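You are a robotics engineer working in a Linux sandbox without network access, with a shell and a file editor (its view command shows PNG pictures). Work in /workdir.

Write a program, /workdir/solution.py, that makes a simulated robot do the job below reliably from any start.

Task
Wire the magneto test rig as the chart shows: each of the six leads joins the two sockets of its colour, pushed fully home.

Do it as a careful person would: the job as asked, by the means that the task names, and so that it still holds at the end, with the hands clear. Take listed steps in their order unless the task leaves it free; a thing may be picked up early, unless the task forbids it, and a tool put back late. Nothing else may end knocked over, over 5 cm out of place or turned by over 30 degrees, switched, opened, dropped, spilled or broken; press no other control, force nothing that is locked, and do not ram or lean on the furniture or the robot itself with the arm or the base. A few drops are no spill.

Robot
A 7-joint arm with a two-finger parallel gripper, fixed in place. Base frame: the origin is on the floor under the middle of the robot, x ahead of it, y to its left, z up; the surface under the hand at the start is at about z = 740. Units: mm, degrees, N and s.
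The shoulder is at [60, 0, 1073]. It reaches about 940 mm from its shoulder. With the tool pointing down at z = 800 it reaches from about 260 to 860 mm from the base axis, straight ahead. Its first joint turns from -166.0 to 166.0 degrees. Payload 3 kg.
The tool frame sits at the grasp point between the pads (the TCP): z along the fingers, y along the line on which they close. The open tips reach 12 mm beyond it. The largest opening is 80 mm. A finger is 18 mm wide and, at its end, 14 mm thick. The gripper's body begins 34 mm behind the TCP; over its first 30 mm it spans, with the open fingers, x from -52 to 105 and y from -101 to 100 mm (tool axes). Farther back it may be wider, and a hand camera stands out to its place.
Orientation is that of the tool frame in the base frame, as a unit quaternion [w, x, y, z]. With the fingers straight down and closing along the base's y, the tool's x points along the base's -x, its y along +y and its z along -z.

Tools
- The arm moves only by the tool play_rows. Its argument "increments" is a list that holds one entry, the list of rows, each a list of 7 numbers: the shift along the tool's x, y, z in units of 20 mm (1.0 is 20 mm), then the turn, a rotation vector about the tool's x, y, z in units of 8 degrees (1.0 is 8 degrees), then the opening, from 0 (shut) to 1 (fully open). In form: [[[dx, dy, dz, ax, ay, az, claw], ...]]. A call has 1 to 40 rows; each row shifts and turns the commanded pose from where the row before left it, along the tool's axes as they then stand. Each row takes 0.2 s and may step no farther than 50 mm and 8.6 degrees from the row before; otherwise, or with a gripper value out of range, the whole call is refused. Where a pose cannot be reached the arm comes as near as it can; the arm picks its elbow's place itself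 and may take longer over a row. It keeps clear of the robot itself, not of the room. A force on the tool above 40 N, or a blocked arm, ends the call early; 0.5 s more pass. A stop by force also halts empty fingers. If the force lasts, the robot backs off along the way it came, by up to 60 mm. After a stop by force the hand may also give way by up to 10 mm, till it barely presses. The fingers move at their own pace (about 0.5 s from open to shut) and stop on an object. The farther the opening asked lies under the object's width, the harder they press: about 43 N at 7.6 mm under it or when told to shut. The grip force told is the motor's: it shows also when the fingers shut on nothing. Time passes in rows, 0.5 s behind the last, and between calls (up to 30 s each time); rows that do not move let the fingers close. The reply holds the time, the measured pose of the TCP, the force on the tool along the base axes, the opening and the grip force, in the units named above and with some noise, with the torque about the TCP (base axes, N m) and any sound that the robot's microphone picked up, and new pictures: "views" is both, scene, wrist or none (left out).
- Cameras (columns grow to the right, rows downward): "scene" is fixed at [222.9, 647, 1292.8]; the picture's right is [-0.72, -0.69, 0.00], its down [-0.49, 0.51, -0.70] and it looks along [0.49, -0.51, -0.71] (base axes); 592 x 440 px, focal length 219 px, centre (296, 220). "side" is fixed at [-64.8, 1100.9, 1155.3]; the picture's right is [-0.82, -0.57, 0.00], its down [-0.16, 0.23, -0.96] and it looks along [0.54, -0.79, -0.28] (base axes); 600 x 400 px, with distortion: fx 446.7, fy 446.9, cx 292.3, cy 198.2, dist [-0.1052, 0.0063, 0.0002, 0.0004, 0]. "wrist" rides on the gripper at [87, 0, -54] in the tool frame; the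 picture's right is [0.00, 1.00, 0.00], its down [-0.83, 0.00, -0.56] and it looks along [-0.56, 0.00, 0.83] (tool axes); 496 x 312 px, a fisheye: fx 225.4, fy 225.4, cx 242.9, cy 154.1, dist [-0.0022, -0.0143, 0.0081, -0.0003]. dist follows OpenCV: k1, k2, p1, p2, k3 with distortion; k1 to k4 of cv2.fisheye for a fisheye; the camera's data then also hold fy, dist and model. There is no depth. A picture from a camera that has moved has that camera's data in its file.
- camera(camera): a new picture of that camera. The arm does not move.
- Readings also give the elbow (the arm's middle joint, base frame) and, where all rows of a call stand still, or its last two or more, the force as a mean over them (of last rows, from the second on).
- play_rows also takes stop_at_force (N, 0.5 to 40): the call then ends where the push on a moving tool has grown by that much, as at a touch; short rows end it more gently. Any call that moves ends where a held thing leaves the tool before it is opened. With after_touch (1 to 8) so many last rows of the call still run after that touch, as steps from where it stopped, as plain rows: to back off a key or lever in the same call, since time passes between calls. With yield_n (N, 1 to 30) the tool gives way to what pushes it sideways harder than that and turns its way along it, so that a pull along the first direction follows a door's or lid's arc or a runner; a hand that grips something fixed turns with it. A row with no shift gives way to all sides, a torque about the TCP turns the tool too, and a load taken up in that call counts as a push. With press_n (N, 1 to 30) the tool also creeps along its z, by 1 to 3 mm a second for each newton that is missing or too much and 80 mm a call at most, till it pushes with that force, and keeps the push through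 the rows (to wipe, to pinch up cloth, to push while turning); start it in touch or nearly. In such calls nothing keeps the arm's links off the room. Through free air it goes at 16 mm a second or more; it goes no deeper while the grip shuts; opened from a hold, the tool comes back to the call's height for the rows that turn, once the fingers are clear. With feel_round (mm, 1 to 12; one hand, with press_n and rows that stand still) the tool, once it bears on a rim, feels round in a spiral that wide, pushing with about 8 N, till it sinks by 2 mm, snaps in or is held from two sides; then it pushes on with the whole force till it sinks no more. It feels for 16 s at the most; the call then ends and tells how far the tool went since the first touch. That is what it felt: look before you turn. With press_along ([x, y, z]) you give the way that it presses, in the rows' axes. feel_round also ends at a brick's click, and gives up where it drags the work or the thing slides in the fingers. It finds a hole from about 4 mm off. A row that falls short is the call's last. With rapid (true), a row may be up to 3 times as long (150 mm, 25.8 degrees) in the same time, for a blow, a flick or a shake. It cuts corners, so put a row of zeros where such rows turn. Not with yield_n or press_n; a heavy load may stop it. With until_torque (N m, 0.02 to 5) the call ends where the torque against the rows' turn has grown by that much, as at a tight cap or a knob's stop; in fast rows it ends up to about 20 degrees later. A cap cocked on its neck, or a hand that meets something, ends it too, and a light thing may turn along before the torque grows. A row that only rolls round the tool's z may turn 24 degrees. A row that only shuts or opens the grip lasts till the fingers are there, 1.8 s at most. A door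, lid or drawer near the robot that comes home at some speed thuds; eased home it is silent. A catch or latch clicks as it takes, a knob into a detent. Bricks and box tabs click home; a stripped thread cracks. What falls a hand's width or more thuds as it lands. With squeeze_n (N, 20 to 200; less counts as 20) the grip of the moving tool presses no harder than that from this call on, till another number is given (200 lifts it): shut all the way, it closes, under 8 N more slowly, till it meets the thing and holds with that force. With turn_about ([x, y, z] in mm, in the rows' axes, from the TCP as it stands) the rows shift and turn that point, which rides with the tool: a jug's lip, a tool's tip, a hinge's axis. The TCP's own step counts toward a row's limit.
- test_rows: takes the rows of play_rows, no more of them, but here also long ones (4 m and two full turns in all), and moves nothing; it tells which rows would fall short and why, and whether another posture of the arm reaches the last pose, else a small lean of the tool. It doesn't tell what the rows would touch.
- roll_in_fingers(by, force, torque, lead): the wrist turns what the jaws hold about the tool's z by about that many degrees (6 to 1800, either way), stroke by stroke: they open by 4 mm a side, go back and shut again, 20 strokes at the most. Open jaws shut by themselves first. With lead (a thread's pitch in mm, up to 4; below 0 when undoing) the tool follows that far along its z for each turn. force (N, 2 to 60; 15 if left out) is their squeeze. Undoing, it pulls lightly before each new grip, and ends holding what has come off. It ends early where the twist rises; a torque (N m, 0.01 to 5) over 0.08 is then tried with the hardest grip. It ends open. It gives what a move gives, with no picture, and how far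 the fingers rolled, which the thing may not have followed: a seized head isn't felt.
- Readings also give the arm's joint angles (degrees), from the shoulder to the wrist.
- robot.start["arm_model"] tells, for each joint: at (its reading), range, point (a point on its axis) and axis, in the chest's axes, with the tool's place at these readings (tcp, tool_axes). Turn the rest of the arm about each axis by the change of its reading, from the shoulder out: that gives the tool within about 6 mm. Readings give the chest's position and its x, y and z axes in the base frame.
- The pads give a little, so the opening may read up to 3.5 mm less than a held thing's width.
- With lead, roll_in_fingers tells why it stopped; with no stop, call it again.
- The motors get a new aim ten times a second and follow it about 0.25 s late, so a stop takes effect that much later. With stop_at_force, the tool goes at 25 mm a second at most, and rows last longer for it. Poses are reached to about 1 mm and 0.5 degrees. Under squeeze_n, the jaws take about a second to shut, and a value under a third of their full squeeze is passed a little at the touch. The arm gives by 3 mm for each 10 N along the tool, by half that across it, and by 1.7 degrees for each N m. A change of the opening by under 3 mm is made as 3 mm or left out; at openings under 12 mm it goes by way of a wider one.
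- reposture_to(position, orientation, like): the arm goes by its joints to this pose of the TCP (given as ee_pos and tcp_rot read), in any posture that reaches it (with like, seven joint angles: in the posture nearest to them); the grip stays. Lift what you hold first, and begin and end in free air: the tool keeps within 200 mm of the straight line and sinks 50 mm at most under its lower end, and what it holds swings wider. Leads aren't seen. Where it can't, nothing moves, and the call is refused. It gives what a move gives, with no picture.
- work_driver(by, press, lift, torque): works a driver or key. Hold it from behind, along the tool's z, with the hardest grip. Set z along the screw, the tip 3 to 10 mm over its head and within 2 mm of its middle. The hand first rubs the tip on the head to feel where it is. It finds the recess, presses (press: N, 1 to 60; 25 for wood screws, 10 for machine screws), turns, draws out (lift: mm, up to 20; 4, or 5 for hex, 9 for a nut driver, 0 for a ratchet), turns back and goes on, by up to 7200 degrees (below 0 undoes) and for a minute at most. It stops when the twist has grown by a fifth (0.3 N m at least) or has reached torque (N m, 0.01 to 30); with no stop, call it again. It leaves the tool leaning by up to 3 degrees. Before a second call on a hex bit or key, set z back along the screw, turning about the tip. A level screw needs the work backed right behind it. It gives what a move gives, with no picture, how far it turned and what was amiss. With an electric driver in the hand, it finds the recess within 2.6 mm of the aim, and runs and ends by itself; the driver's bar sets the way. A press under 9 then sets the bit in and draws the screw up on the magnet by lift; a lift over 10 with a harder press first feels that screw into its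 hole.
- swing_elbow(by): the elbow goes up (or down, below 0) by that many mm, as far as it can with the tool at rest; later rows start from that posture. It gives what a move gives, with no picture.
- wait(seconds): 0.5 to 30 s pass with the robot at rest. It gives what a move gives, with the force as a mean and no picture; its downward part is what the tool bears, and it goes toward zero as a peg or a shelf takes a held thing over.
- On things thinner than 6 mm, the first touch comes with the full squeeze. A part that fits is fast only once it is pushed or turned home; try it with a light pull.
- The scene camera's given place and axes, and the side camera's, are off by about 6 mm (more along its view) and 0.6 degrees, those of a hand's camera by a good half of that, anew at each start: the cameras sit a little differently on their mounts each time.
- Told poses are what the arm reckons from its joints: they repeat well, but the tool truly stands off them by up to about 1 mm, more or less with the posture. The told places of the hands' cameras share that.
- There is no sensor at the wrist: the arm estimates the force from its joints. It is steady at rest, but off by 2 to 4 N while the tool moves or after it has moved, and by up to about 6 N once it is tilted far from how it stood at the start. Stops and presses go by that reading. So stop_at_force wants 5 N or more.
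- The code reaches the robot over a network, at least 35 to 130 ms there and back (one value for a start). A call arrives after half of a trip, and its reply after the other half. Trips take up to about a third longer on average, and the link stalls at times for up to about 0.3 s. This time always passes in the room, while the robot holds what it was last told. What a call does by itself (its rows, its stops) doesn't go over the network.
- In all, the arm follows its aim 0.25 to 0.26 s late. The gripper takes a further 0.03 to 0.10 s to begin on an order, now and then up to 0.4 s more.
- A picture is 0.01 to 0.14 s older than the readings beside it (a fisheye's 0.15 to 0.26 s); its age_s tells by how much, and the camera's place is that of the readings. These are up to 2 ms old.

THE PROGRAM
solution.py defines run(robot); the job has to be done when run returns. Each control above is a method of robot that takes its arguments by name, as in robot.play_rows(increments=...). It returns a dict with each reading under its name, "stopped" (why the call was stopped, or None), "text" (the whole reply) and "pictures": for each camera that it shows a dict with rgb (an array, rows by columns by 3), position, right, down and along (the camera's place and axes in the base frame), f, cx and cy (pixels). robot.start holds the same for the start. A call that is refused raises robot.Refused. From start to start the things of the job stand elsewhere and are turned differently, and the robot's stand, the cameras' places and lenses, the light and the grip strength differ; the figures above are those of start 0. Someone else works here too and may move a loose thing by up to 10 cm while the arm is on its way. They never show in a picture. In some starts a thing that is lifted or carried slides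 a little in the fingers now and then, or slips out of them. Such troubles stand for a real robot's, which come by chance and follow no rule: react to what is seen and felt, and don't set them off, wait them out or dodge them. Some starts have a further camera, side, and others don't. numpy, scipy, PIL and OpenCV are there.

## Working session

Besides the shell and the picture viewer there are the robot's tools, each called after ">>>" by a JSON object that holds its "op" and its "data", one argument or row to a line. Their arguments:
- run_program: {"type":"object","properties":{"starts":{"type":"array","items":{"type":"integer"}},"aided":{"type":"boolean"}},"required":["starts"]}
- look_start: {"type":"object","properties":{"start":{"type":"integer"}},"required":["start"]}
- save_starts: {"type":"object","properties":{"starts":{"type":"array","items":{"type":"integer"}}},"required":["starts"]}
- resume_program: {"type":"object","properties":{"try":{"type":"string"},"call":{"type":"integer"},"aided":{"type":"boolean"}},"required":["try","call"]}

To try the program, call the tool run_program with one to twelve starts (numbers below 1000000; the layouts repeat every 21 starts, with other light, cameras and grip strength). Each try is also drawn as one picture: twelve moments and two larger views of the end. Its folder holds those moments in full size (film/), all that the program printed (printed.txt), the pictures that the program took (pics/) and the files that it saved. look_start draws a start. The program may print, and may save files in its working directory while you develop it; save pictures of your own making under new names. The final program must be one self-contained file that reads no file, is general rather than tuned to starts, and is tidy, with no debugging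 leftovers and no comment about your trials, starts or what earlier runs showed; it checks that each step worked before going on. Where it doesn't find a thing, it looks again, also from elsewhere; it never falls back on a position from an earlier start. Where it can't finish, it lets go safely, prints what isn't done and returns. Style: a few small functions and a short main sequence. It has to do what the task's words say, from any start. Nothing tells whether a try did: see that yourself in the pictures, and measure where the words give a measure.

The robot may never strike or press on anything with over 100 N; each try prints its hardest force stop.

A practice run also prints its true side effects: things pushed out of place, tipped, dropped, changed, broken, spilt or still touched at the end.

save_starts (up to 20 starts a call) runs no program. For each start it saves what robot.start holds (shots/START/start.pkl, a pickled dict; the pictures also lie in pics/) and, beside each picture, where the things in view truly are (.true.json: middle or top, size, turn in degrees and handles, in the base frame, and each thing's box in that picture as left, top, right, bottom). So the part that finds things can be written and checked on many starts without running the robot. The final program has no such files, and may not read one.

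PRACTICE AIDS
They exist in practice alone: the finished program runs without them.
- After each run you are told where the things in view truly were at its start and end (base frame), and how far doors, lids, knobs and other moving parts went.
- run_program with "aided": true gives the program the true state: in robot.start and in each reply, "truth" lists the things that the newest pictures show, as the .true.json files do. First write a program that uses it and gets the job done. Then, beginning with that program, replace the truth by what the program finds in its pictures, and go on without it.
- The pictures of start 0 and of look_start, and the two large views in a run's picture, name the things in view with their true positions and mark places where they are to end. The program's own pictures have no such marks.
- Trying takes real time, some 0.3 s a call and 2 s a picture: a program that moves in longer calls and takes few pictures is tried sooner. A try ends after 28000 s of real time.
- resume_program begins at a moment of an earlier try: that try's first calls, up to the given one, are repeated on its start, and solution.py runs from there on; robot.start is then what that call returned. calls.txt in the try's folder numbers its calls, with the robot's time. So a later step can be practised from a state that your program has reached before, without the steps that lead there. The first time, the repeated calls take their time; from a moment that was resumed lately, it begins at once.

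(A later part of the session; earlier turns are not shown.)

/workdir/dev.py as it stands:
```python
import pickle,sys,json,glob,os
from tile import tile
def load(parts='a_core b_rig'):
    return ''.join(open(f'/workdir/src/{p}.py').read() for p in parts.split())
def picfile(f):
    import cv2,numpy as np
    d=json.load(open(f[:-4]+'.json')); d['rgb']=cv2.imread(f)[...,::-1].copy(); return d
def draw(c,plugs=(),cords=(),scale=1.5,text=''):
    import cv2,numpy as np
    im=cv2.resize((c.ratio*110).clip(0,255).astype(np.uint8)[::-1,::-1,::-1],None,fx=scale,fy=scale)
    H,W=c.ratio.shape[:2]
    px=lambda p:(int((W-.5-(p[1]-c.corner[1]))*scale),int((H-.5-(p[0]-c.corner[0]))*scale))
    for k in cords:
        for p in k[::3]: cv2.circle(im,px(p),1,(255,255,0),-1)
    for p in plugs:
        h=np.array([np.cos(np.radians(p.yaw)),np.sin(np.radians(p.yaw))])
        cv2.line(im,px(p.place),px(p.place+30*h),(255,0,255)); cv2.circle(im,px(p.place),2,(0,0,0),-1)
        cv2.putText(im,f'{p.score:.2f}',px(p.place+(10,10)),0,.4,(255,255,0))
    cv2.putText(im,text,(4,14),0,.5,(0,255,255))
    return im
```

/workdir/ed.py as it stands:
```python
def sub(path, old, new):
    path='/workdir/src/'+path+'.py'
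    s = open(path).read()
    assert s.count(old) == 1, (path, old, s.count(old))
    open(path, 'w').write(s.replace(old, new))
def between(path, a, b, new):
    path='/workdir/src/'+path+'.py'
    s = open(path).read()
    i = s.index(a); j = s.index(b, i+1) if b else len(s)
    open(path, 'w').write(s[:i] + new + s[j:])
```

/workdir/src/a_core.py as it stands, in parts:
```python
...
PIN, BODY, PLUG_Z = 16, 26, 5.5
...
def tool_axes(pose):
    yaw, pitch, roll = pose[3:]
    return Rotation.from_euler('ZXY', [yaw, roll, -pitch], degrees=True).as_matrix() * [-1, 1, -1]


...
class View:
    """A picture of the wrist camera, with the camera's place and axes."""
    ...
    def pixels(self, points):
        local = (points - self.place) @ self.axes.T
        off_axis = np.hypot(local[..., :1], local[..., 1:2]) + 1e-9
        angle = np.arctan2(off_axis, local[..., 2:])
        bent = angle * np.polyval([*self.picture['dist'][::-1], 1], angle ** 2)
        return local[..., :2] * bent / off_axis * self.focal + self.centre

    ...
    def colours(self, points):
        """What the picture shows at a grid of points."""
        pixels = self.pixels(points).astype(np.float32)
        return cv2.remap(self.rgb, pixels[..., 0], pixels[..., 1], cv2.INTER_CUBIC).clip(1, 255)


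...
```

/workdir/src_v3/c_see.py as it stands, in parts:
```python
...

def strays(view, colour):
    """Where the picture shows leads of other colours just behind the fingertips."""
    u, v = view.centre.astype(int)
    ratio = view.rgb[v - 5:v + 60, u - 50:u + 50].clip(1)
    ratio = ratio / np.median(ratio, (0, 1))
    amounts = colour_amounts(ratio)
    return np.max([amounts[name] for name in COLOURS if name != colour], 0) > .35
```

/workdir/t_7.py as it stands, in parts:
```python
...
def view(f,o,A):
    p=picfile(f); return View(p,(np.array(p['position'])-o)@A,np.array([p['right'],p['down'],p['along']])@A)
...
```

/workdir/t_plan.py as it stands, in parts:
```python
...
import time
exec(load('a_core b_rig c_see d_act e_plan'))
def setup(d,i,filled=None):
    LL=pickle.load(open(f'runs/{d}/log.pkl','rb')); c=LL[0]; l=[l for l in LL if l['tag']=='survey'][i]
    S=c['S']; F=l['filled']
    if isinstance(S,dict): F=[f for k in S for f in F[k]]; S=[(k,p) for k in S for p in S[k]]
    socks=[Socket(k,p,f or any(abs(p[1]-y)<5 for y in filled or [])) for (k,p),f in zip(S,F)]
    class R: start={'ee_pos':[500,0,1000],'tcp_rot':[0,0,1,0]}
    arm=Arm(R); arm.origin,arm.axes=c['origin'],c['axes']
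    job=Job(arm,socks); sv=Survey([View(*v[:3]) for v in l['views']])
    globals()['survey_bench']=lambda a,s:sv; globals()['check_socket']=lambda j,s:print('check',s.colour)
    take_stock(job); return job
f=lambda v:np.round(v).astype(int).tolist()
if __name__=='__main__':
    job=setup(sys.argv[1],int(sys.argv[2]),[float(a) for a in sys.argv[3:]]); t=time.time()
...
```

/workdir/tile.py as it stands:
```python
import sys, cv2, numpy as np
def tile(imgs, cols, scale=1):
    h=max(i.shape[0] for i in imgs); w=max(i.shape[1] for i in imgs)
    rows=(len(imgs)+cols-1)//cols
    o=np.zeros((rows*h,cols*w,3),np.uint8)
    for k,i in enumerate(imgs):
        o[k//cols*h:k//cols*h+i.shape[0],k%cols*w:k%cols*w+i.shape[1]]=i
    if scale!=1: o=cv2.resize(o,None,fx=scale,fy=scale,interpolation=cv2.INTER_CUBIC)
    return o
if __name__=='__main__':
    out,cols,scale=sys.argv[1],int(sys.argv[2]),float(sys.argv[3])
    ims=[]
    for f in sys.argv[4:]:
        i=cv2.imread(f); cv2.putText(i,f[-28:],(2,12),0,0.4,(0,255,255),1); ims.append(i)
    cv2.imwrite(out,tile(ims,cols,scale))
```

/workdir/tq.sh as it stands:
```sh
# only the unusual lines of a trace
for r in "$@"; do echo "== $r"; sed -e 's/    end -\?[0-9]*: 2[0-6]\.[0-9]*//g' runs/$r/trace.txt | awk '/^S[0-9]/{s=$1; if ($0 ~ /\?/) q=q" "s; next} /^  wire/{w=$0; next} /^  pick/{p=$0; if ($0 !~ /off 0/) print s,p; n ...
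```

```bash
cd /workdir && cat > t_held.py <<'E'
from dev import *
exec(load('a_core b_rig c_see d_act'))
def cases(runs):
    for d in runs:
        L=pickle.load(open(f'{d}/log.pkl','rb')); cur=None; out=[]
        for l in L:
            if l['tag']=='push': cur=dict(l,run=d[5:],pushed=[],looks=[]); out.append(cur)
            elif l['tag']=='inhand': cur['looks'].append([View(*v) for v in l['views']]); cur.setdefault('views',cur['looks'][0])
            elif l['tag']=='pushed' and cur: cur['pushed'].append(l)
        yield from (c for c in out if 'views' in c)
def outline(tip,pitch,h=5):
    axes=tool_axes([0,0,0,0,pitch,0])
    return tip+np.array([(-PIN-BODY,0,-h),(-PIN,0,h),(-PIN-BODY,0,h),(-PIN,0,-h)])@axes
if __name__=='__main__':
    C=list(cases(sorted(glob.glob('runs/030_*'))))
    ims=[]
    sel=[c for c in C if not c['pushed'][0]['snapped']]+C[::6]
    for c in sel[:24]:
        im=np.minimum(*[v.rgb for v in c['views']])
        u,v=c['views'][0].centre.astype(int)
        k=5; im=cv2.convertScaleAbs(cv2.resize(im[v+35:v+125,u-22:u+23,::-1],None,fx=k,fy=k,interpolation=cv2.INTER_CUBIC),alpha=1.6)
        for y in (-4.2,4.2):
            for p in c['views'][0].pixels(outline(c['tip'],c['pitch'])+(0,y,0)): cv2.circle(im,tuple(((p-(u-22,v+35)+.5)*k).astype(int).tolist()),2,(255,0,255),-1)
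        cv2.putText(im,f"{c['run'][-2:]} p{c['pitch']} {c['pushed'][0]['snapped']}",(2,14),0,.5,(0,255,255))
        ims.append(im)
    cv2.imwrite('v/a.png',tile(ims[:16],8))
E
python3 t_held.py
```

```text
(no output)
```

View /workdir/v/a.png

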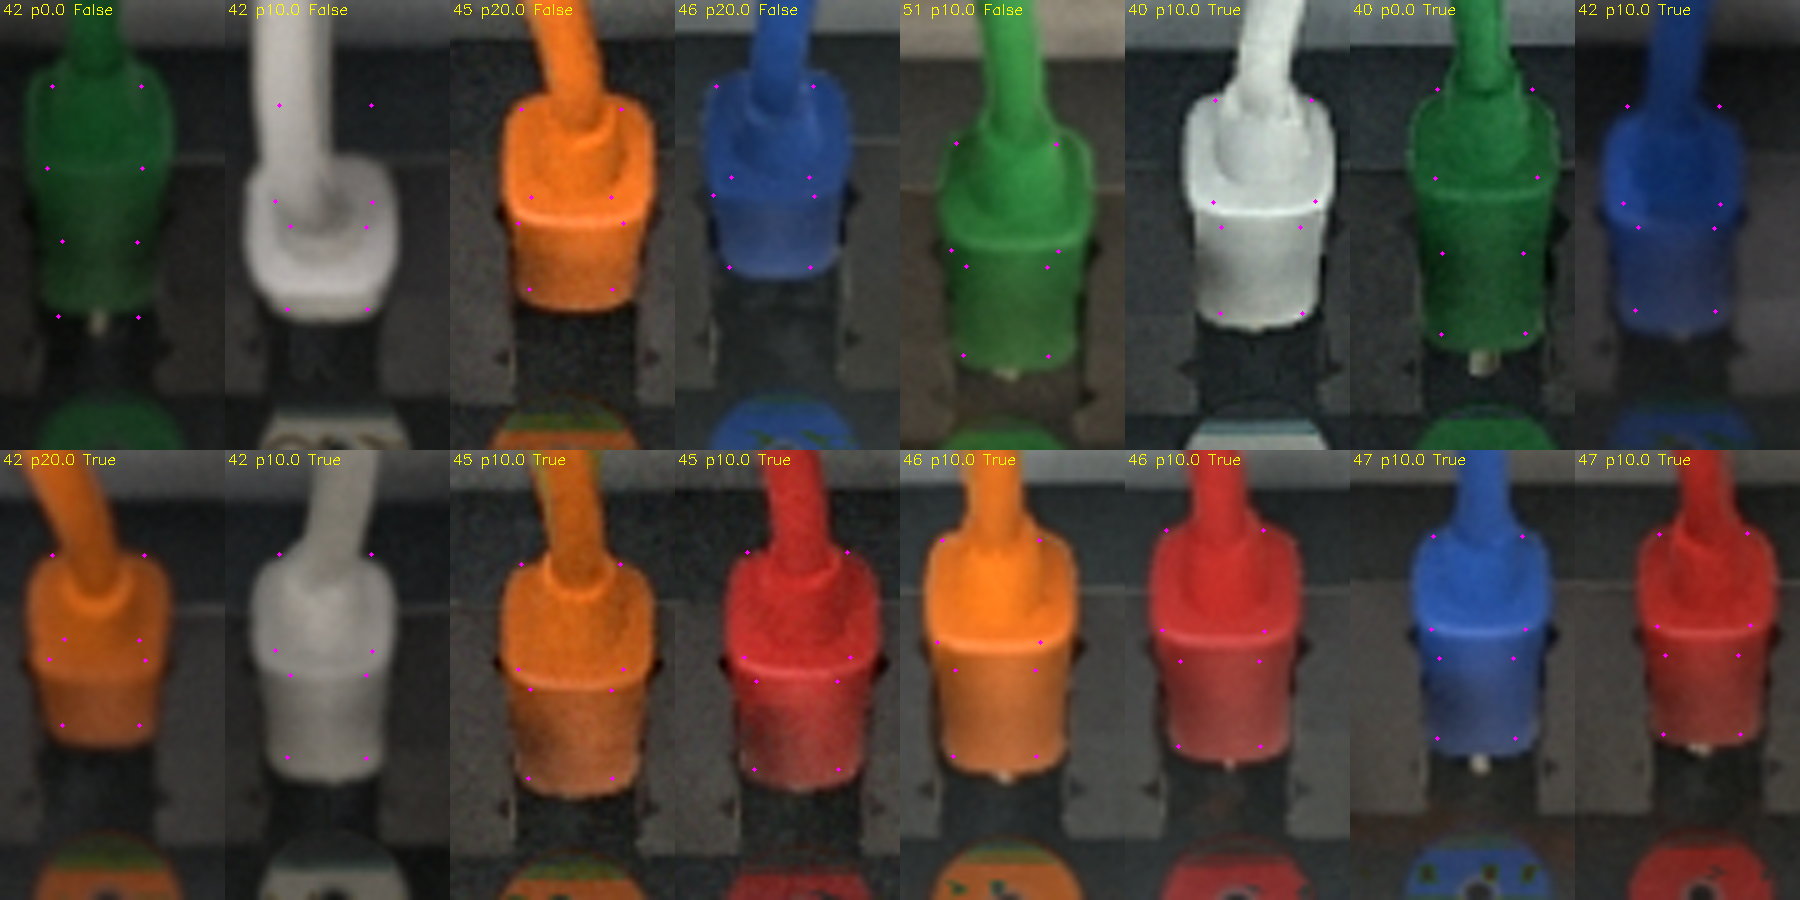

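```bash
cd /workdir && python3 - <<'E'
from ed import *
sub('c_see','''def strays(view, colour):''','''def body_corners(tip, pitch):
    """The corners, in tool axes, of the body of a held plug that is level when the hand has that pitch."""
    box = [(-PIN - BODY, 0, -5), (-PIN, 0, 5), (-PIN - BODY, 0, 5), (-PIN, 0, -5)]
    return tip + box @ tool_axes([0, 0, 0, 0, pitch, 0])


def body_rows(views, tip, pitch):
    """The rows of the picture at which a held plug's body begins and ends, or None if it is not there."""
    rear, front = body_corners(tip, pitch)[:2]
    line = rear + np.linspace(-.8, 1.8, 261)[:, None] * (front - rear)
    line[:, 0] = line[:, 0].clip(front[0], rear[0])
    rgb = np.min([view.colours(line[:, None] + np.outer(np.arange(-8, 8.1, .25), (0, 1, 0))) for view in views], 0)
    ground = np.median(rgb[100:180, [0, -1]], (0, 1))
    contrast = np.median(rgb[110:150, 24:41], (0, 1)) - ground
    if np.linalg.norm(contrast) < 10:
        return None
    value = (rgb - ground) @ contrast / (contrast @ contrast)
    level = ndimage.maximum_filter1d(np.median(value[:, 20:45], 1), 25).clip(.5)
    labels, _ = ndimage.label((value > level[:, None] / 2).sum(1) > 33)
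    return views[0].pixels(line[labels == labels[130]])[[0, -1], 1] if labels[130] else None


def held_plug(views, tip, pitch):
    """Where the tip of a plug now is that may have turned or slid in the fingers, and the pitch that levels it."""
    rows = body_rows(views, tip, pitch)
    if rows is None:
        return None
    middle = body_corners(tip, pitch).mean(0)

    def moved(values):
        tilt, rise = values
        return middle + (PIN + BODY / 2, 0, rise) @ tool_axes([0, 0, 0, 0, pitch - tilt, 0]), pitch - tilt

    def misfit(values):
        seen = views[0].pixels(body_corners(*moved(values)))[:, 1]
        return [seen.min() - rows[0], seen.max() - rows[1], values[0] / 30]

    return moved(least_squares(misfit, [0, 0]).x)


def strays(view, colour):''')
E
cat > t_held2.py <<'E'
from t_held import *
C=list(cases(sorted(sum([glob.glob(f'runs/{r}_*') for r in sys.argv[1:]],[]))))
run=None
for c in C:
    if c['run']!=run: run=c['run']; print('\n'+run,end=' ')
    r=held_plug(c['views'],c['tip'],c['pitch'])
    ok=c['pushed'][0]['snapped'] if c['pushed'] else None
    if r is None: print(c['colour'][0],'None',end=' | '); continue
    up=tool_axes([0,0,0,0,c['pitch'],0])[2]
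    print(f"{c['colour'][0]}{c['pitch']:.0f} {c['pitch']-r[1]:+.1f} {(r[0]-c['tip'])@up:+.1f}{'' if ok else ' MISS'}",end=' | ')
E
python3 t_held2.py 030
```

```text
030_start40 w10 +2.4 +1.5 | w10 -24.6 -15.9 | o10 -25.7 -16.3 | o10 -23.5 -15.8 | b None | b10 -24.5 -15.6 | g None | g10 -23.7 -16.3 | y10 +3.1 +1.6 | y10 -23.6 -15.4 | r10 -24.0 -14.9 | r10 -23.8 -14.8 | 
030_start42 b10 +4.1 +3.8 | b10 -26.9 -16.4 | g10 +1.1 +2.3 | g None | y10 +1.2 +1.9 | y10 +2.2 +2.3 | o20 -0.1 +0.3 | o10 +1.5 +1.6 | w10 -12.5 -3.5 MISS | r10 +1.8 +1.8 | r10 -22.9 -14.6 | w10 +2.7 +4.0 | w10 +2.4 +2.7 | 
030_start45 w10 +2.7 +2.1 | w10 -24.4 -15.7 | b28 -6.1 -3.0 | b10 -24.5 -15.5 | o20 +1.7 +0.9 MISS | o10 -24.2 -15.4 | g10 -24.3 -15.2 | g10 -25.0 -16.2 | y10 -16.4 -10.6 | y10 -22.4 -14.7 | r20 +1.2 +0.7 | r10 -23.3 -14.7 | 
030_start46 w0 -22.3 -14.5 | w10 +2.7 +1.6 | b20 +1.6 +0.8 MISS | b10 -26.1 -16.4 | o20 -13.6 -9.7 | o10 -26.3 -17.3 | y10 -24.5 -15.7 | y10 -25.9 -17.3 | g10 -26.1 -16.3 | g10 -26.3 -17.1 | r20 -15.7 -11.1 | r10 -25.3 -16.4 | 
030_start47 w10 -17.9 -11.7 | w10 +2.2 +1.8 | y10 -15.2 -11.5 | y10 -22.2 -15.4 | b10 -25.1 -17.2 | b None | g None | g0 -24.4 -16.1 | o20 -12.9 -9.3 | o10 -24.8 -16.7 | r10 -23.9 -15.9 | r10 -24.7 -16.5 | 
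030_start48 w10 +6.3 +3.4 | w10 +1.2 +1.1 | g None | g10 -22.1 -14.4 | b10 -23.3 -15.6 | b0 -19.9 -13.5 | y10 +1.3 +1.4 | y10 -10.5 -7.9 | o10 +8.4 +4.4 | o10 +2.5 +1.7 | r None | r10 +0.5 +1.1 | 
030_start50 b10 -25.9 -16.6 | b10 -26.0 -16.8 | o20 -14.8 -9.9 | o10 -26.1 -16.8 | g10 -26.3 -16.6 | g10 -25.9 -16.1 | r10 -26.4 -17.0 | r10 -25.6 -16.0 | w10 -16.3 -11.4 | w0 -26.7 -17.2 | y10 -19.5 -12.3 | y10 -26.4 -17.2 | 
030_start51 b10 -23.0 -15.1 | b10 -23.4 -14.8 | o10 +4.5 +3.9 | o0 -25.2 -15.6 | g10 -22.9 -16.1 MISS | g10 -23.7 -15.2 | y10 -23.8 -15.4 | y10 -24.1 -15.8 | w10 -24.1 -15.4 | w10 -21.1 -13.7 | r10 -23.2 -15.2 | r10 -21.6 -15.1 | 
```

```bash
cd /workdir && python3 - <<'E'
from ed import *
between('c_see','def body_rows','def held_plug','''def body_rows(views, tip, pitch):
    """The rows of the picture at which a held plug's body begins and ends, or None if it is not there."""
    rear, front = body_corners(tip, pitch)[:2]
    marks = [rear + (0, 0, 9), rear, front, front - (0, 0, 9)]
    line = np.vstack([np.linspace(*pair, 60, endpoint=False) for pair in zip(marks, marks[1:])])
    rgb = np.min([view.colours(line[:, None] + np.outer(np.arange(-8, 8.1, .25), (0, 1, 0))) for view in views], 0)
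    ground = np.median(rgb[60:120, [0, -1]], (0, 1))
    contrast = np.median(rgb[75:105, 24:41], (0, 1)) - ground
    if np.linalg.norm(contrast) < 10:
        return None
    value = (rgb - ground) @ contrast / (contrast @ contrast)
    level = ndimage.maximum_filter1d(np.median(value[:, 20:45], 1), 25).clip(.5)
    labels, _ = ndimage.label((value > level[:, None] / 2).sum(1) > 33)
    global DBG; DBG=(rgb,value,level,labels)
    return views[0].pixels(line[labels == labels[90]])[[0, -1], 1] if labels[90] else None


''')
E
cat > t_held3.py <<'E'
from t_held import *
import t_held
C=list(cases(sorted(glob.glob('runs/030_*'))))
ims=[]
for i in map(int,sys.argv[1:]):
    c=C[i]; r=body_rows(c['views'],c['tip'],c['pitch']); rgb,value,level,labels=t_held.DBG
    a=(rgb[...,::-1]*1.6).clip(0,255).astype(np.uint8); b=cv2.cvtColor(((value/level[:,None])*200).clip(0,255).astype(np.uint8),cv2.COLOR_GRAY2BGR)
    b[value>level[:,None]/2,0]=0
    b[labels>0,:3]=(255,0,255)
    ims.append(cv2.resize(np.hstack([a,b]),None,fx=2,fy=2))
    print(i,r,c['views'][0].pixels(body_corners(c['tip'],c['pitch']))[:,1].round(1))
cv2.imwrite('v/a.png',tile(ims,6))
E
python3 t_held3.py 0 1 2 3 4 5 6 12 13 15 20 27
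```

```text
0 [208.35858462 237.96045145] [208.6 251.2 228.9 234. ]
1 [213.81425253 237.51160287] [212.1 254.8 233.1 237.2]
2 [209.08225983 232.12039961] [207.4 250.3 227.7 233. ]
3 [213.05374094 237.88426672] [213.3 255.8 234.3 238.1]
4 None [212.5 254.7 233.2 237.3]
5 [214.53541497 237.23620145] [212.  254.4 232.8 237. ]
6 None [206.4 255.4 224.1 239.2]
12 [212.22181624 254.25191607] [209.8 250.7 229.3 234.1]
13 [206.67679144 227.91265881] [203.5 244.9 222.3 228.7]
15 None [205.9 252.  222.3 236.9]
20 [220.39973815 250.43912456] [209.6 250.4 229.  233.9]
27 [210.01696527 243.01959076] [210.8 240.4 234.4 221.8]
```

View /workdir/v/a.png

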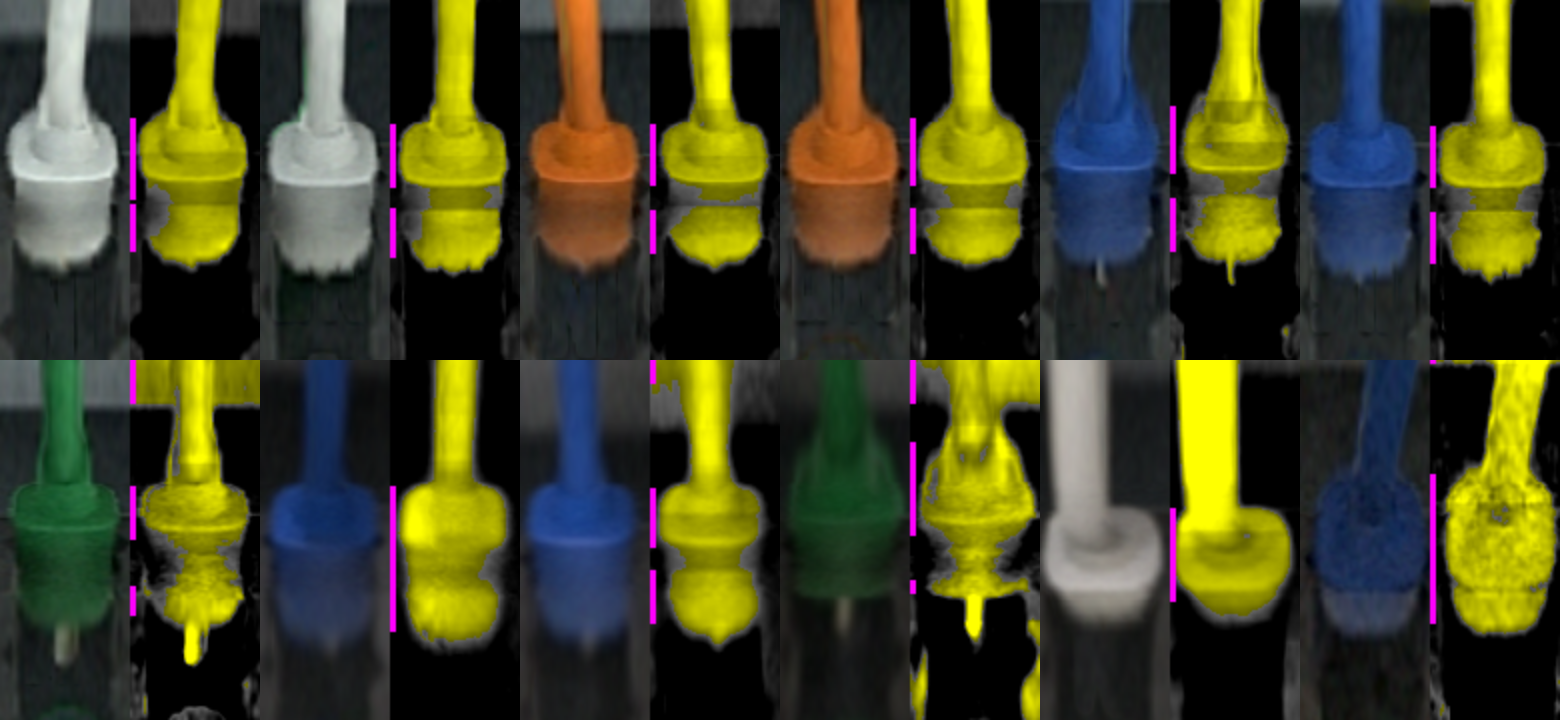

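```bash
cd /workdir && python3 - <<'E'
from ed import *
between('c_see','def body_rows','def held_plug','''def body_rows(views, tip, pitch):
    """The rows of the picture at which a held plug's body begins and ends, or None if it is not there."""
    rear, front = body_corners(tip, pitch)[:2]
    marks = [rear + (3, 0, 7), rear, front, front - (0, 0, 9)]
    line = np.vstack([np.linspace(*pair, 60, endpoint=False) for pair in zip(marks, marks[1:])])
    points = line[:, None] + np.outer(np.arange(-8, 8.1, .25), (0, 1, 0))
    shades = np.log(np.min([view.colours(points) for view in views], 0) + 10)
    shades -= np.median(shades[60:120, [0, -1]], (0, 1))
    contrast = np.median(shades[75:105, 24:41], (0, 1))
    width = (shades @ contrast > .45 * contrast @ contrast).sum(1) / 4
    wide = [run for run, in ndimage.find_objects(ndimage.label(width > 9)[0]) if run.start and run.stop - run.start > 8]
    global DBG; DBG=(np.min([view.colours(points) for view in views], 0),shades @ contrast/(contrast @ contrast),wide,width)
    if np.linalg.norm(contrast) < .25 or not wide or width[wide[0].stop:].min(initial=5) >= 5:
        return None
    return views[0].pixels(line[[wide[0].start, wide[0].stop + np.argmax(width[wide[0].stop:] < 5)]])[:, 1]


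''')
sub('c_see','box = [(-PIN - BODY, 0, -5), (-PIN, 0, 5), (-PIN - BODY, 0, 5), (-PIN, 0, -5)]','box = [(-PIN - BODY, 0, -5), (-PIN, 0, 5.5), (-PIN - BODY, 0, 5.5), (-PIN, 0, -5)]')
E
cat > t_held3.py <<'E'
from t_held import *
import t_held
C=list(cases(sorted(glob.glob('runs/%s_*'%os.environ.get('R','030')))))
ims=[]
for i in map(int,sys.argv[1:]):
    c=C[i]; r=body_rows(c['views'],c['tip'],c['pitch']); rgb,value,wide,width=t_held.DBG
    a=(rgb[...,::-1]*1.6).clip(0,255).astype(np.uint8); b=cv2.cvtColor((value*160).clip(0,255).astype(np.uint8),cv2.COLOR_GRAY2BGR)
    b[value>.45,0]=0
    for w in wide: b[w,:3]=(255,0,255)
    b[width>=5,-3:]=(255,255,0)
    ims.append(cv2.resize(np.hstack([a,b]),None,fx=2,fy=2))
cv2.imwrite('v/a.png',tile(ims,6))
E
python3 t_held2.py 030
```

```text
030_start40 w10 +3.9 +2.4 | w10 +3.0 +2.5 | o10 +0.2 +1.0 | o10 +3.1 +1.9 | b10 +7.5 +3.3 | b10 +2.2 +2.4 | g0 +0.7 +1.6 | g10 +4.0 +1.8 | y10 +3.5 +1.8 | y10 +2.6 +2.2 | r10 +3.0 +2.9 | r10 +1.0 +2.0 | 
030_start42 b10 +1.1 +1.2 | b10 +1.2 +2.2 | g10 +1.3 +2.2 | g0 -15.3 -11.8 MISS | y10 +2.2 +2.4 | y10 +2.2 +2.4 | o20 +2.5 +2.5 | o10 +2.2 +2.0 | w10 -10.7 -2.4 MISS | r10 +4.3 +2.8 | r10 +1.8 +2.1 | w10 +3.6 +4.7 | w10 +3.7 +3.4 | 
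030_start45 w10 +5.1 +3.2 | w10 +1.9 +1.7 | b28 +4.5 +3.0 | b10 +0.7 +1.3 | o20 +5.4 +3.1 MISS | o10 +1.1 +1.2 | g10 +3.0 +2.5 | g10 +3.4 +2.8 | y10 +3.5 +2.4 | y10 +2.6 +2.2 | r20 +2.6 +1.7 | r10 +1.5 +1.4 | 
030_start46 w0 +3.7 +1.7 | w10 +3.6 +2.0 | b20 +3.7 +1.8 MISS | b10 -0.6 +0.9 | o20 +3.3 +2.1 | o10 +5.3 +2.9 | y10 +3.9 +2.7 | y10 +4.8 +2.8 | g10 +1.7 +2.1 | g10 +3.4 +2.8 | r20 +4.4 +1.9 | r10 +2.7 +1.8 | 
030_start47 w10 +2.6 +2.2 | w10 +3.5 +2.4 | y10 +8.2 +3.8 | y10 +4.9 +2.3 | b10 -11.9 -8.9 | b10 +3.2 +1.8 | g10 +6.4 +2.6 | g0 +5.0 +2.1 | o20 +3.3 +1.9 | o10 +3.2 +1.6 | r10 +5.7 +3.4 | r10 +3.2 +1.6 | 
030_start48 w10 +7.7 +4.3 | w10 +2.6 +1.8 | g10 +6.3 +3.6 | g10 +1.9 +1.7 | b10 +5.5 +3.0 | b0 +5.7 +2.5 | y10 +3.5 +2.1 | y10 +7.6 +4.1 | o10 +9.1 +4.7 | o10 +3.4 +2.2 | r10 +4.8 +1.1 | r10 +1.9 +1.7 | 
030_start50 b10 +3.0 +2.5 | b10 +2.3 +1.6 | o20 +2.3 +1.5 | o10 +2.2 +2.0 | g10 +3.0 +2.5 | g10 +2.9 +2.9 | r10 +3.2 +1.8 | r10 +1.9 +1.3 | w10 +4.4 +2.2 | w0 +6.3 +3.4 | y10 +2.2 +2.0 | y10 +3.9 +2.5 | 
030_start51 b10 +0.7 +0.9 | b10 +0.3 +1.1 | o10 +6.6 +5.0 | o0 +3.3 +2.2 | g10 +7.3 +3.6 MISS | g10 +1.1 +1.2 | y10 +3.0 +2.5 | y10 +3.5 +2.2 | w10 +5.3 +4.5 | w10 +3.5 +2.3 | r10 +3.1 +1.8 | r10 +6.9 +3.3 | 
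```

```bash
cd /workdir && sh tq.sh 030_start40 030_start42 030_start45 030_start46 030_start47 030_start48 030_start50 030_start51 | grep -v 'rake\|check_all\|low score'; for r in 030_start46 030_start51 030_start45 030_start42; do grep -A4 '  | stop' runs/$r/trace.txt | cut -c1-90 | head -14; done; python3 t_held3.py 15 20 28 38 52 87 88 62 72 68 4 10
```

```text
== 030_start40
cal [674.9 219.5 740.5] [-0.61  0.11  3.75 -0.12 -0.24 -0.  ] 9 views
S12   wire red 148 roll 0.0   pick red [-229 278 15 116 10 0] clr 1.5 off 0 cost 0
== 030_start42
cal [575.9 319.4 740.8] [ 2.12 -1.16 -3.03  0.03 -0.14 -0.22] 9 views
S4   wire green -148 roll 0.0   pick green [-179 -319 16 -108 0 0] clr 4.5 off 0 cost 36
S4      [-18 -147 56 -0 0 -0]  | stop gap 11.0 F [3 1 -2]
S4   push_again [-0 -148 45] 28
S4      [-15 -147 54 0 9 -0] snap | LIMIT at 42 N gap 11.0 F [-4 -2 3]
S9   wire white -345 roll -0.0 slant -58   pick white [-151 -264 15 109 10 0] clr 1.5 off 0 cost 6
S9      [-31 -345 54 -0 9 0]  | stop gap 11.2 F [-5 -1 2]
S9   feel [-28.4  -0.   15.1]
S9      [-27 -345 59 1 10 0]  | stopped in row 3: it sank and bears agai gap 11.2 F [-2 -1 1]
S9      [-26 -345 59 0 4 0]  | LIMIT at 46 N gap 11.2 F [-5 -1 1]
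S9      [-26 -344 54 -0 14 0]  | LIMIT at 43 N gap 11.2 F [-6 -2 3]
S9      [-25 -344 54 -0 -1 -0]  | LIMIT at 40 N gap 11.2 F [-7 -1 1]
S9   !! push_home the white plug did not go in
S13   wire white -252 roll 0.0   pick white [-199 -130 15 108 10 0] clr 1.5 off 0 cost 0
== 030_start45
cal [576.1 269.8 740.4] [-0.26  0.32  4.58 -0.3  -0.2  -0.15] 9 views
S5   wire orange 345 roll 0.0 slant 62   pick orange [-166 -20 16 -92 20 0] clr 1.5 off 0 cost 16
S5      [-24 345 55 0 19 0]  | stop gap 11.0 F [-4 -2 -1]
S5      [-22 345 57 -0 15 -1]  | LIMIT at 43 N gap 11.0 F [-1 -1 -1]
S5      [-23 346 55 -0 24 -0]  | LIMIT at 46 N gap 11.0 F [-2 -4 2]
S5      [-20 346 57 0 9 -1]  | LIMIT at 43 N gap 11.0 F [-2 -1 -1]
S5   push_again [0 345 46] 28
S5      [-18 346 55 0 9 -0] snap | LIMIT at 41 N gap 11.0 F [-3 -3 3]
S12   wire red 148 roll 0.0   pick red [-198 296 15 108 10 0] clr 1.5 off 0 cost 0
== 030_start46
cal [623.8 270.1 740.4] [ 1.96  2.61  2.02 -0.09  0.05  0.22] 9 views
S4   wire blue 26 roll 0.0 slant -62   pick blue [-105 389 16 67 20 0] clr 1.5 off 0 cost 12
S4      [-34 26 56 -0 20 0]  | stop gap 11.2 F [-2 -2 4]
S4   feel [-28.8  -0.   21.7]
S13   wire red 148 roll 0.0   pick red [-207 291 15 112 10 0] clr 1.5 off 0 cost 0
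== 030_start47
cal [ 667.6 -215.5  740.5] [-0.71  0.44 -6.17 -0.16 -0.12 -0.04] 17 views
S6   wire green -148 roll 0.0 slant -66   pick green [-130 -498 15 -108 10 0] clr 1.5 off 0 cost 0
S6     end -148: 27.25
S11   wire red 148 roll 0.0   pick red [-203 294 15 108 10 0] clr 1.5 off 0 cost 0
== 030_start48
cal [624.  219.8 741. ] [ 0.35 -2.9   3.19 -0.04 -0.31  0.15] 9 views
S12   wire red 148 roll 0.0   pick red [-200 301 15 100 10 0] clr 1.5 off 0 cost 0
== 030_start50
cal [524.  269.9 740.6] [ 0.77  0.21 -4.25  0.22 -0.19  0.38] 9 views
S11   wire yellow -26 roll 0.0   pick yellow [-190 24 15 104 10 0] clr 1.5 off 0 cost 0
== 030_start51
cal [574.6 270.8 741.2] [ 0.2  -0.26  6.54  0.14 -0.   -0.57] 9 views
S4   wire green -148 roll 0.0 slant -62   pick green [-160 -52 15 92 10 0] clr 1.5 off 0 cost 0
S4      [-21 -149 53 0 10 -0]  | stop gap 11.0 F [-1 2 0]
S11   wire red 148 roll 0.0   pick red [-228 277 15 120 10 0] clr 1.5 off 0 cost 0
     [-34 26 56 -0 20 0]  | stop gap 11.2 F [-2 -2 4]
  feel [-28.8  -0.   21.7]
     [-20 26 58 0 19 -0] snap | stopped in row 3: it sank and bears agai gap 11.2 F [-0 1 
    end 26: 26.25S5 t=358 n=11 r(-201,447,80)(-263,132,-100) o(-58,373,64)(-167,73,-96) y(
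  wire blue 200 roll 0.0
     [-21 -149 53 0 10 -0]  | stop gap 11.0 F [-1 2 0]
     [-15 -149 55 -0 4 -0] snap | stop gap 11.0 F [-5 -0 2]
    end -148: 25.0S5 t=421 n=11 r(-240,16,-76)(-266,336,96) y(-192,-476,-104)(-98,-168,72)
  wire green -78 roll 0.0
  pick green [-185 54 15 88 10 0] clr 1.5 off 0 cost 0
     [-24 345 55 0 19 0]  | stop gap 11.0 F [-4 -2 -1]
     [-22 345 57 -0 15 -1]  | LIMIT at 43 N gap 11.0 F [-1 -1 -1]
     [-23 346 55 -0 24 -0]  | LIMIT at 46 N gap 11.0 F [-2 -4 2]
     [-20 346 57 0 9 -1]  | LIMIT at 43 N gap 11.0 F [-2 -1 -1]
  push_again [0 345 46] 28
     [-18 -147 56 -0 0 -0]  | stop gap 11.0 F [3 1 -2]
  push_again [-0 -148 45] 28
     [-15 -147 54 0 9 -0] snap | LIMIT at 42 N gap 11.0 F [-4 -2 3]
    end -148: 24.5S5 t=405 n=12 r(-210,260,76)(-279,-53,-104) o(-46,388,52)(-144,98,-76) y
  wire yellow -200 roll 0.0 slant -62
--
     [-31 -345 54 -0 9 0]  | stop gap 11.2 F [-5 -1 2]
  feel [-28.4  -0.   15.1]
     [-27 -345 59 1 10 0]  | stopped in row 3: it sank and bears agai gap 11.2 F [-2 -1 1]
     [-26 -345 59 0 4 0]  | LIMIT at 46 N gap 11.2 F [-5 -1 1]
     [-26 -344 54 -0 14 0]  | LIMIT at 43 N gap 11.2 F [-6 -2 3]
     [-25 -344 54 -0 -1 -0]  | LIMIT at 40 N gap 11.2 F [-7 -1 1]
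  !! push_home the white plug did not go in
```

View /workdir/v/a.png

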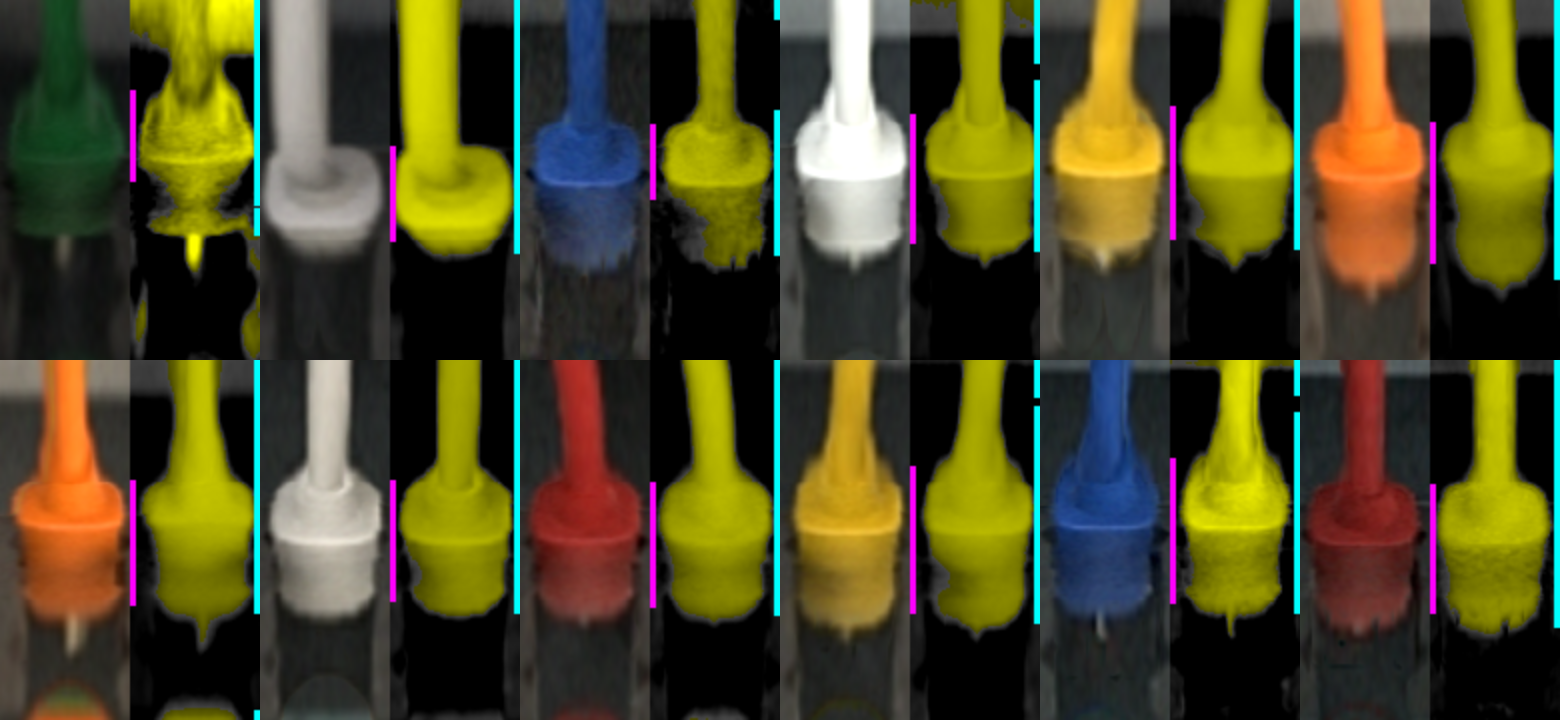

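```bash
cd /workdir && python3 - <<'E'
from ed import *
between('c_see','    wide = [run for','def held_plug','''    wide = [run for run, in ndimage.find_objects(ndimage.label(width > 9)[0]) if run.start and run.stop - run.start > 8]
    ended = ~ndimage.binary_closing(width > 5, np.ones(21))
    global DBG; DBG=(np.min([view.colours(points) for view in views], 0),shades @ contrast/(contrast @ contrast),wide,width)
    if np.linalg.norm(contrast) < .25 or not wide:
        return None
    return views[0].pixels(line[[wide[0].start, wide[0].start + ended[wide[0].start:].argmax()]])[:, 1]


''')
E
python3 t_held2.py 030; python3 t_held3.py 53 39 41 29 35 47 89 15 20 23 27 57
```

```text
030_start40 w10 +3.5 +2.1 | w10 +3.0 +2.5 | o10 +0.2 +1.0 | o10 +2.7 +1.7 | b10 +7.5 +3.3 | b10 +2.2 +2.4 | g0 +0.7 +1.6 | g10 +4.0 +1.8 | y10 +3.5 +1.8 | y10 +2.2 +2.0 | r10 +3.0 +2.9 | r10 +1.0 +2.0 | 
030_start42 b10 +0.3 +0.6 | b10 +1.2 +2.2 | g10 +1.3 +2.2 | g0 +5.8 +1.0 MISS | y10 +2.2 +2.4 | y10 +2.2 +2.4 | o20 +2.5 +2.5 | o10 +2.2 +2.0 | w10 -10.7 -2.4 MISS | r10 +4.3 +2.8 | r10 +1.4 +1.8 | w10 +3.6 +4.7 | w10 +3.7 +3.4 | 
030_start45 w10 +5.1 +3.2 | w10 +1.9 +1.7 | b28 +4.5 +3.0 | b10 +0.7 +1.3 | o20 +5.4 +3.1 MISS | o10 +1.1 +1.2 | g10 +3.0 +2.5 | g10 +3.4 +2.8 | y10 +3.5 +2.4 | y10 +2.6 +2.2 | r20 +2.6 +1.7 | r10 +1.5 +1.4 | 
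030_start46 w0 +3.7 +1.7 | w10 +3.6 +2.0 | b20 +3.4 +1.5 MISS | b10 -0.6 +0.9 | o20 +3.3 +2.1 | o10 +5.3 +2.9 | y10 +3.5 +2.4 | y10 +4.8 +2.8 | g10 +1.7 +2.1 | g10 +3.4 +2.8 | r20 +4.4 +1.9 | r10 +2.7 +1.8 | 
030_start47 w10 +2.6 +2.2 | w10 +3.1 +2.1 | y10 +8.2 +3.8 | y10 +4.9 +2.3 | b10 +5.8 +2.8 | b10 +3.2 +1.8 | g10 +6.4 +2.6 | g0 +5.0 +2.1 | o20 +3.3 +1.9 | o10 +2.8 +1.3 | r10 +5.2 +3.1 | r10 +3.2 +1.6 | 
030_start48 w10 +7.7 +4.3 | w10 +2.6 +1.8 | g10 +6.3 +3.6 | g10 +1.5 +1.4 | b10 +5.5 +3.0 | b0 +5.2 +2.2 | y10 +3.5 +2.1 | y10 +7.6 +4.1 | o10 +9.1 +4.7 | o10 +3.4 +2.2 | r10 +4.8 +1.1 | r10 +1.9 +1.7 | 
030_start50 b10 +2.6 +2.2 | b10 +2.3 +1.6 | o20 +2.3 +1.5 | o10 +2.2 +2.0 | g10 +2.6 +2.2 | g10 +2.5 +2.6 | r10 +3.2 +1.8 | r10 +1.9 +1.3 | w10 +4.4 +2.2 | w0 +6.3 +3.4 | y10 +2.2 +2.0 | y10 +3.9 +2.5 | 
030_start51 b10 +0.4 +0.7 | b10 +0.3 +1.1 | o10 +6.6 +5.0 | o0 +3.3 +2.2 | g10 +7.3 +3.6 MISS | g10 +1.1 +1.2 | y10 +3.0 +2.5 | y10 +3.5 +2.2 | w10 +5.3 +4.5 | w10 +3.5 +2.3 | r10 +3.1 +1.8 | r10 +6.9 +3.3 | 
```

View /workdir/v/a.png

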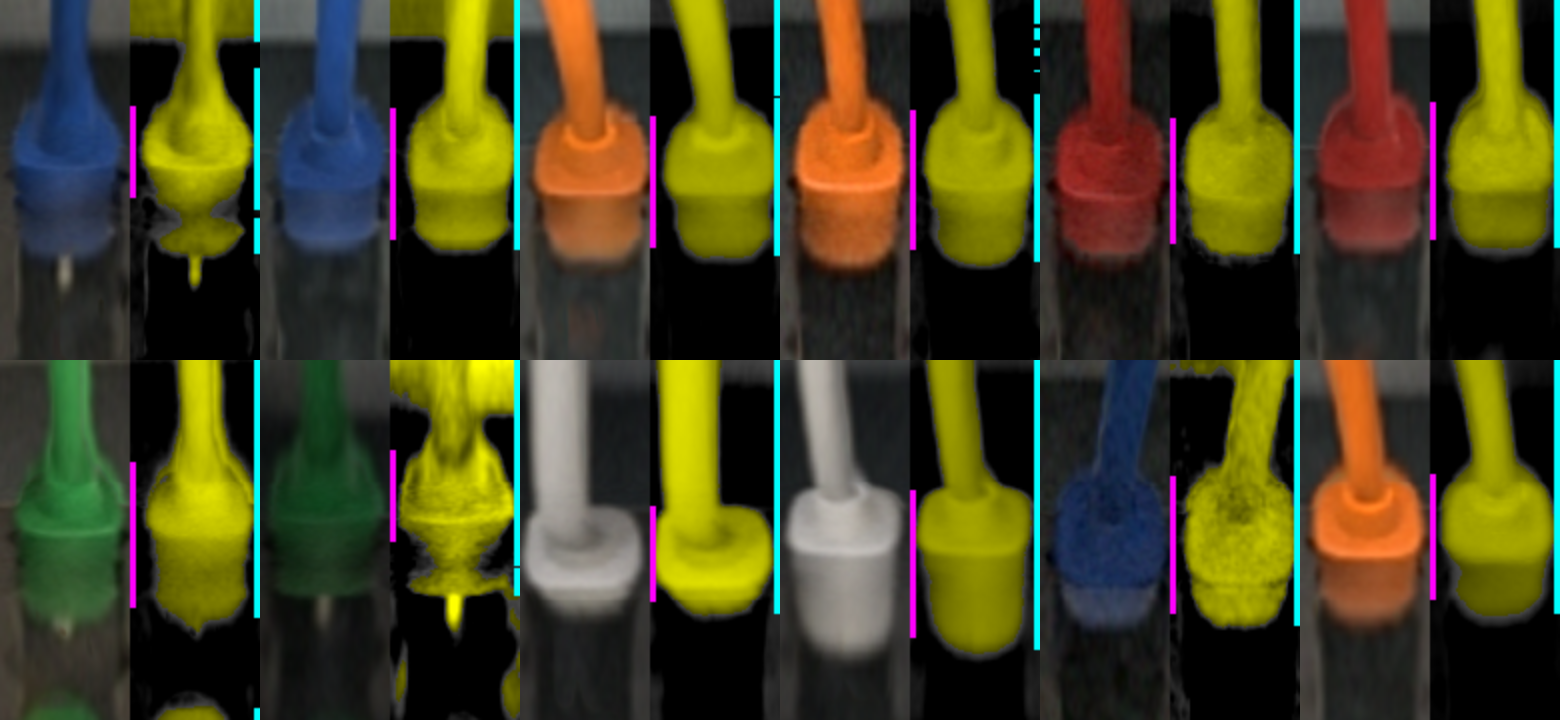

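```bash
cd /workdir && cat > t_held4.py <<'E'
from t_held import *
import t_held
for d in sorted(glob.glob('runs/030_*')):
    rows=[]
    for c in cases([d]):
        r=held_plug(c['views'],c['tip'],c['pitch']); rgb,value,wide,width=t_held.DBG
        w=wide[0]; m=(value[w.start+8:w.start+30]>.45); y=(m*np.arange(-8,8.1,.25)).sum()/m.sum()
        p=c['pushed'][0]['pose']; 
        t=p[:3]+tool_axes(p)@c['tip']-c['socket']
        up=tool_axes([0,0,0,0,c['pitch'],0])[2]
        if c['pushed'][0]['snapped']: rows.append([y,t[1],(r[0]-c['tip'])@up,t[2],c['pitch']-r[1],p[4]-c['pitch'],t[0]])
    rows=np.array(rows); print(d[-2:],'lat,dy,rise,dz,tilt,dpitch,depth',np.median(rows,0).round(2),rows.std(0).round(2))
E
python3 t_held4.py
```

```text
40 lat,dy,rise,dz,tilt,dpitch,depth [-0.16  0.8   1.97 -0.94  2.83 -0.36 16.32] [0.19 0.17 0.59 0.36 1.81 0.21 0.8 ]
42 lat,dy,rise,dz,tilt,dpitch,depth [-0.21  0.64  2.35 -0.79  2.15 -0.3  15.29] [0.19 0.17 0.95 0.74 1.16 0.17 0.79]
45 lat,dy,rise,dz,tilt,dpitch,depth [ 0.51  0.12  2.22 -0.64  2.64 -0.36 15.73] [0.17 0.19 0.66 0.38 1.33 0.37 0.56]
46 lat,dy,rise,dz,tilt,dpitch,depth [ 0.82 -0.23  2.05 -1.18  3.54 -0.6  17.89] [0.12 0.2  0.56 0.45 1.53 0.24 1.14]
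47 lat,dy,rise,dz,tilt,dpitch,depth [ 0.3   0.13  2.18 -1.16  4.12 -0.53 17.41] [0.15 0.15 0.65 0.38 1.66 0.3  0.91]
48 lat,dy,rise,dz,tilt,dpitch,depth [ 0.3   0.22  2.19 -1.08  4.98 -0.6  17.63] [0.12 0.26 1.16 0.52 2.34 0.26 0.34]
50 lat,dy,rise,dz,tilt,dpitch,depth [ 0.67  0.14  2.09 -0.77  2.56 -0.36 17.74] [0.13 0.21 0.54 0.29 1.21 0.15 0.62]
51 lat,dy,rise,dz,tilt,dpitch,depth [ 0.74 -0.38  2.21 -0.74  3.34 -0.57 17.52] [0.13 0.26 1.3  0.49 2.15 0.33 0.67]
```

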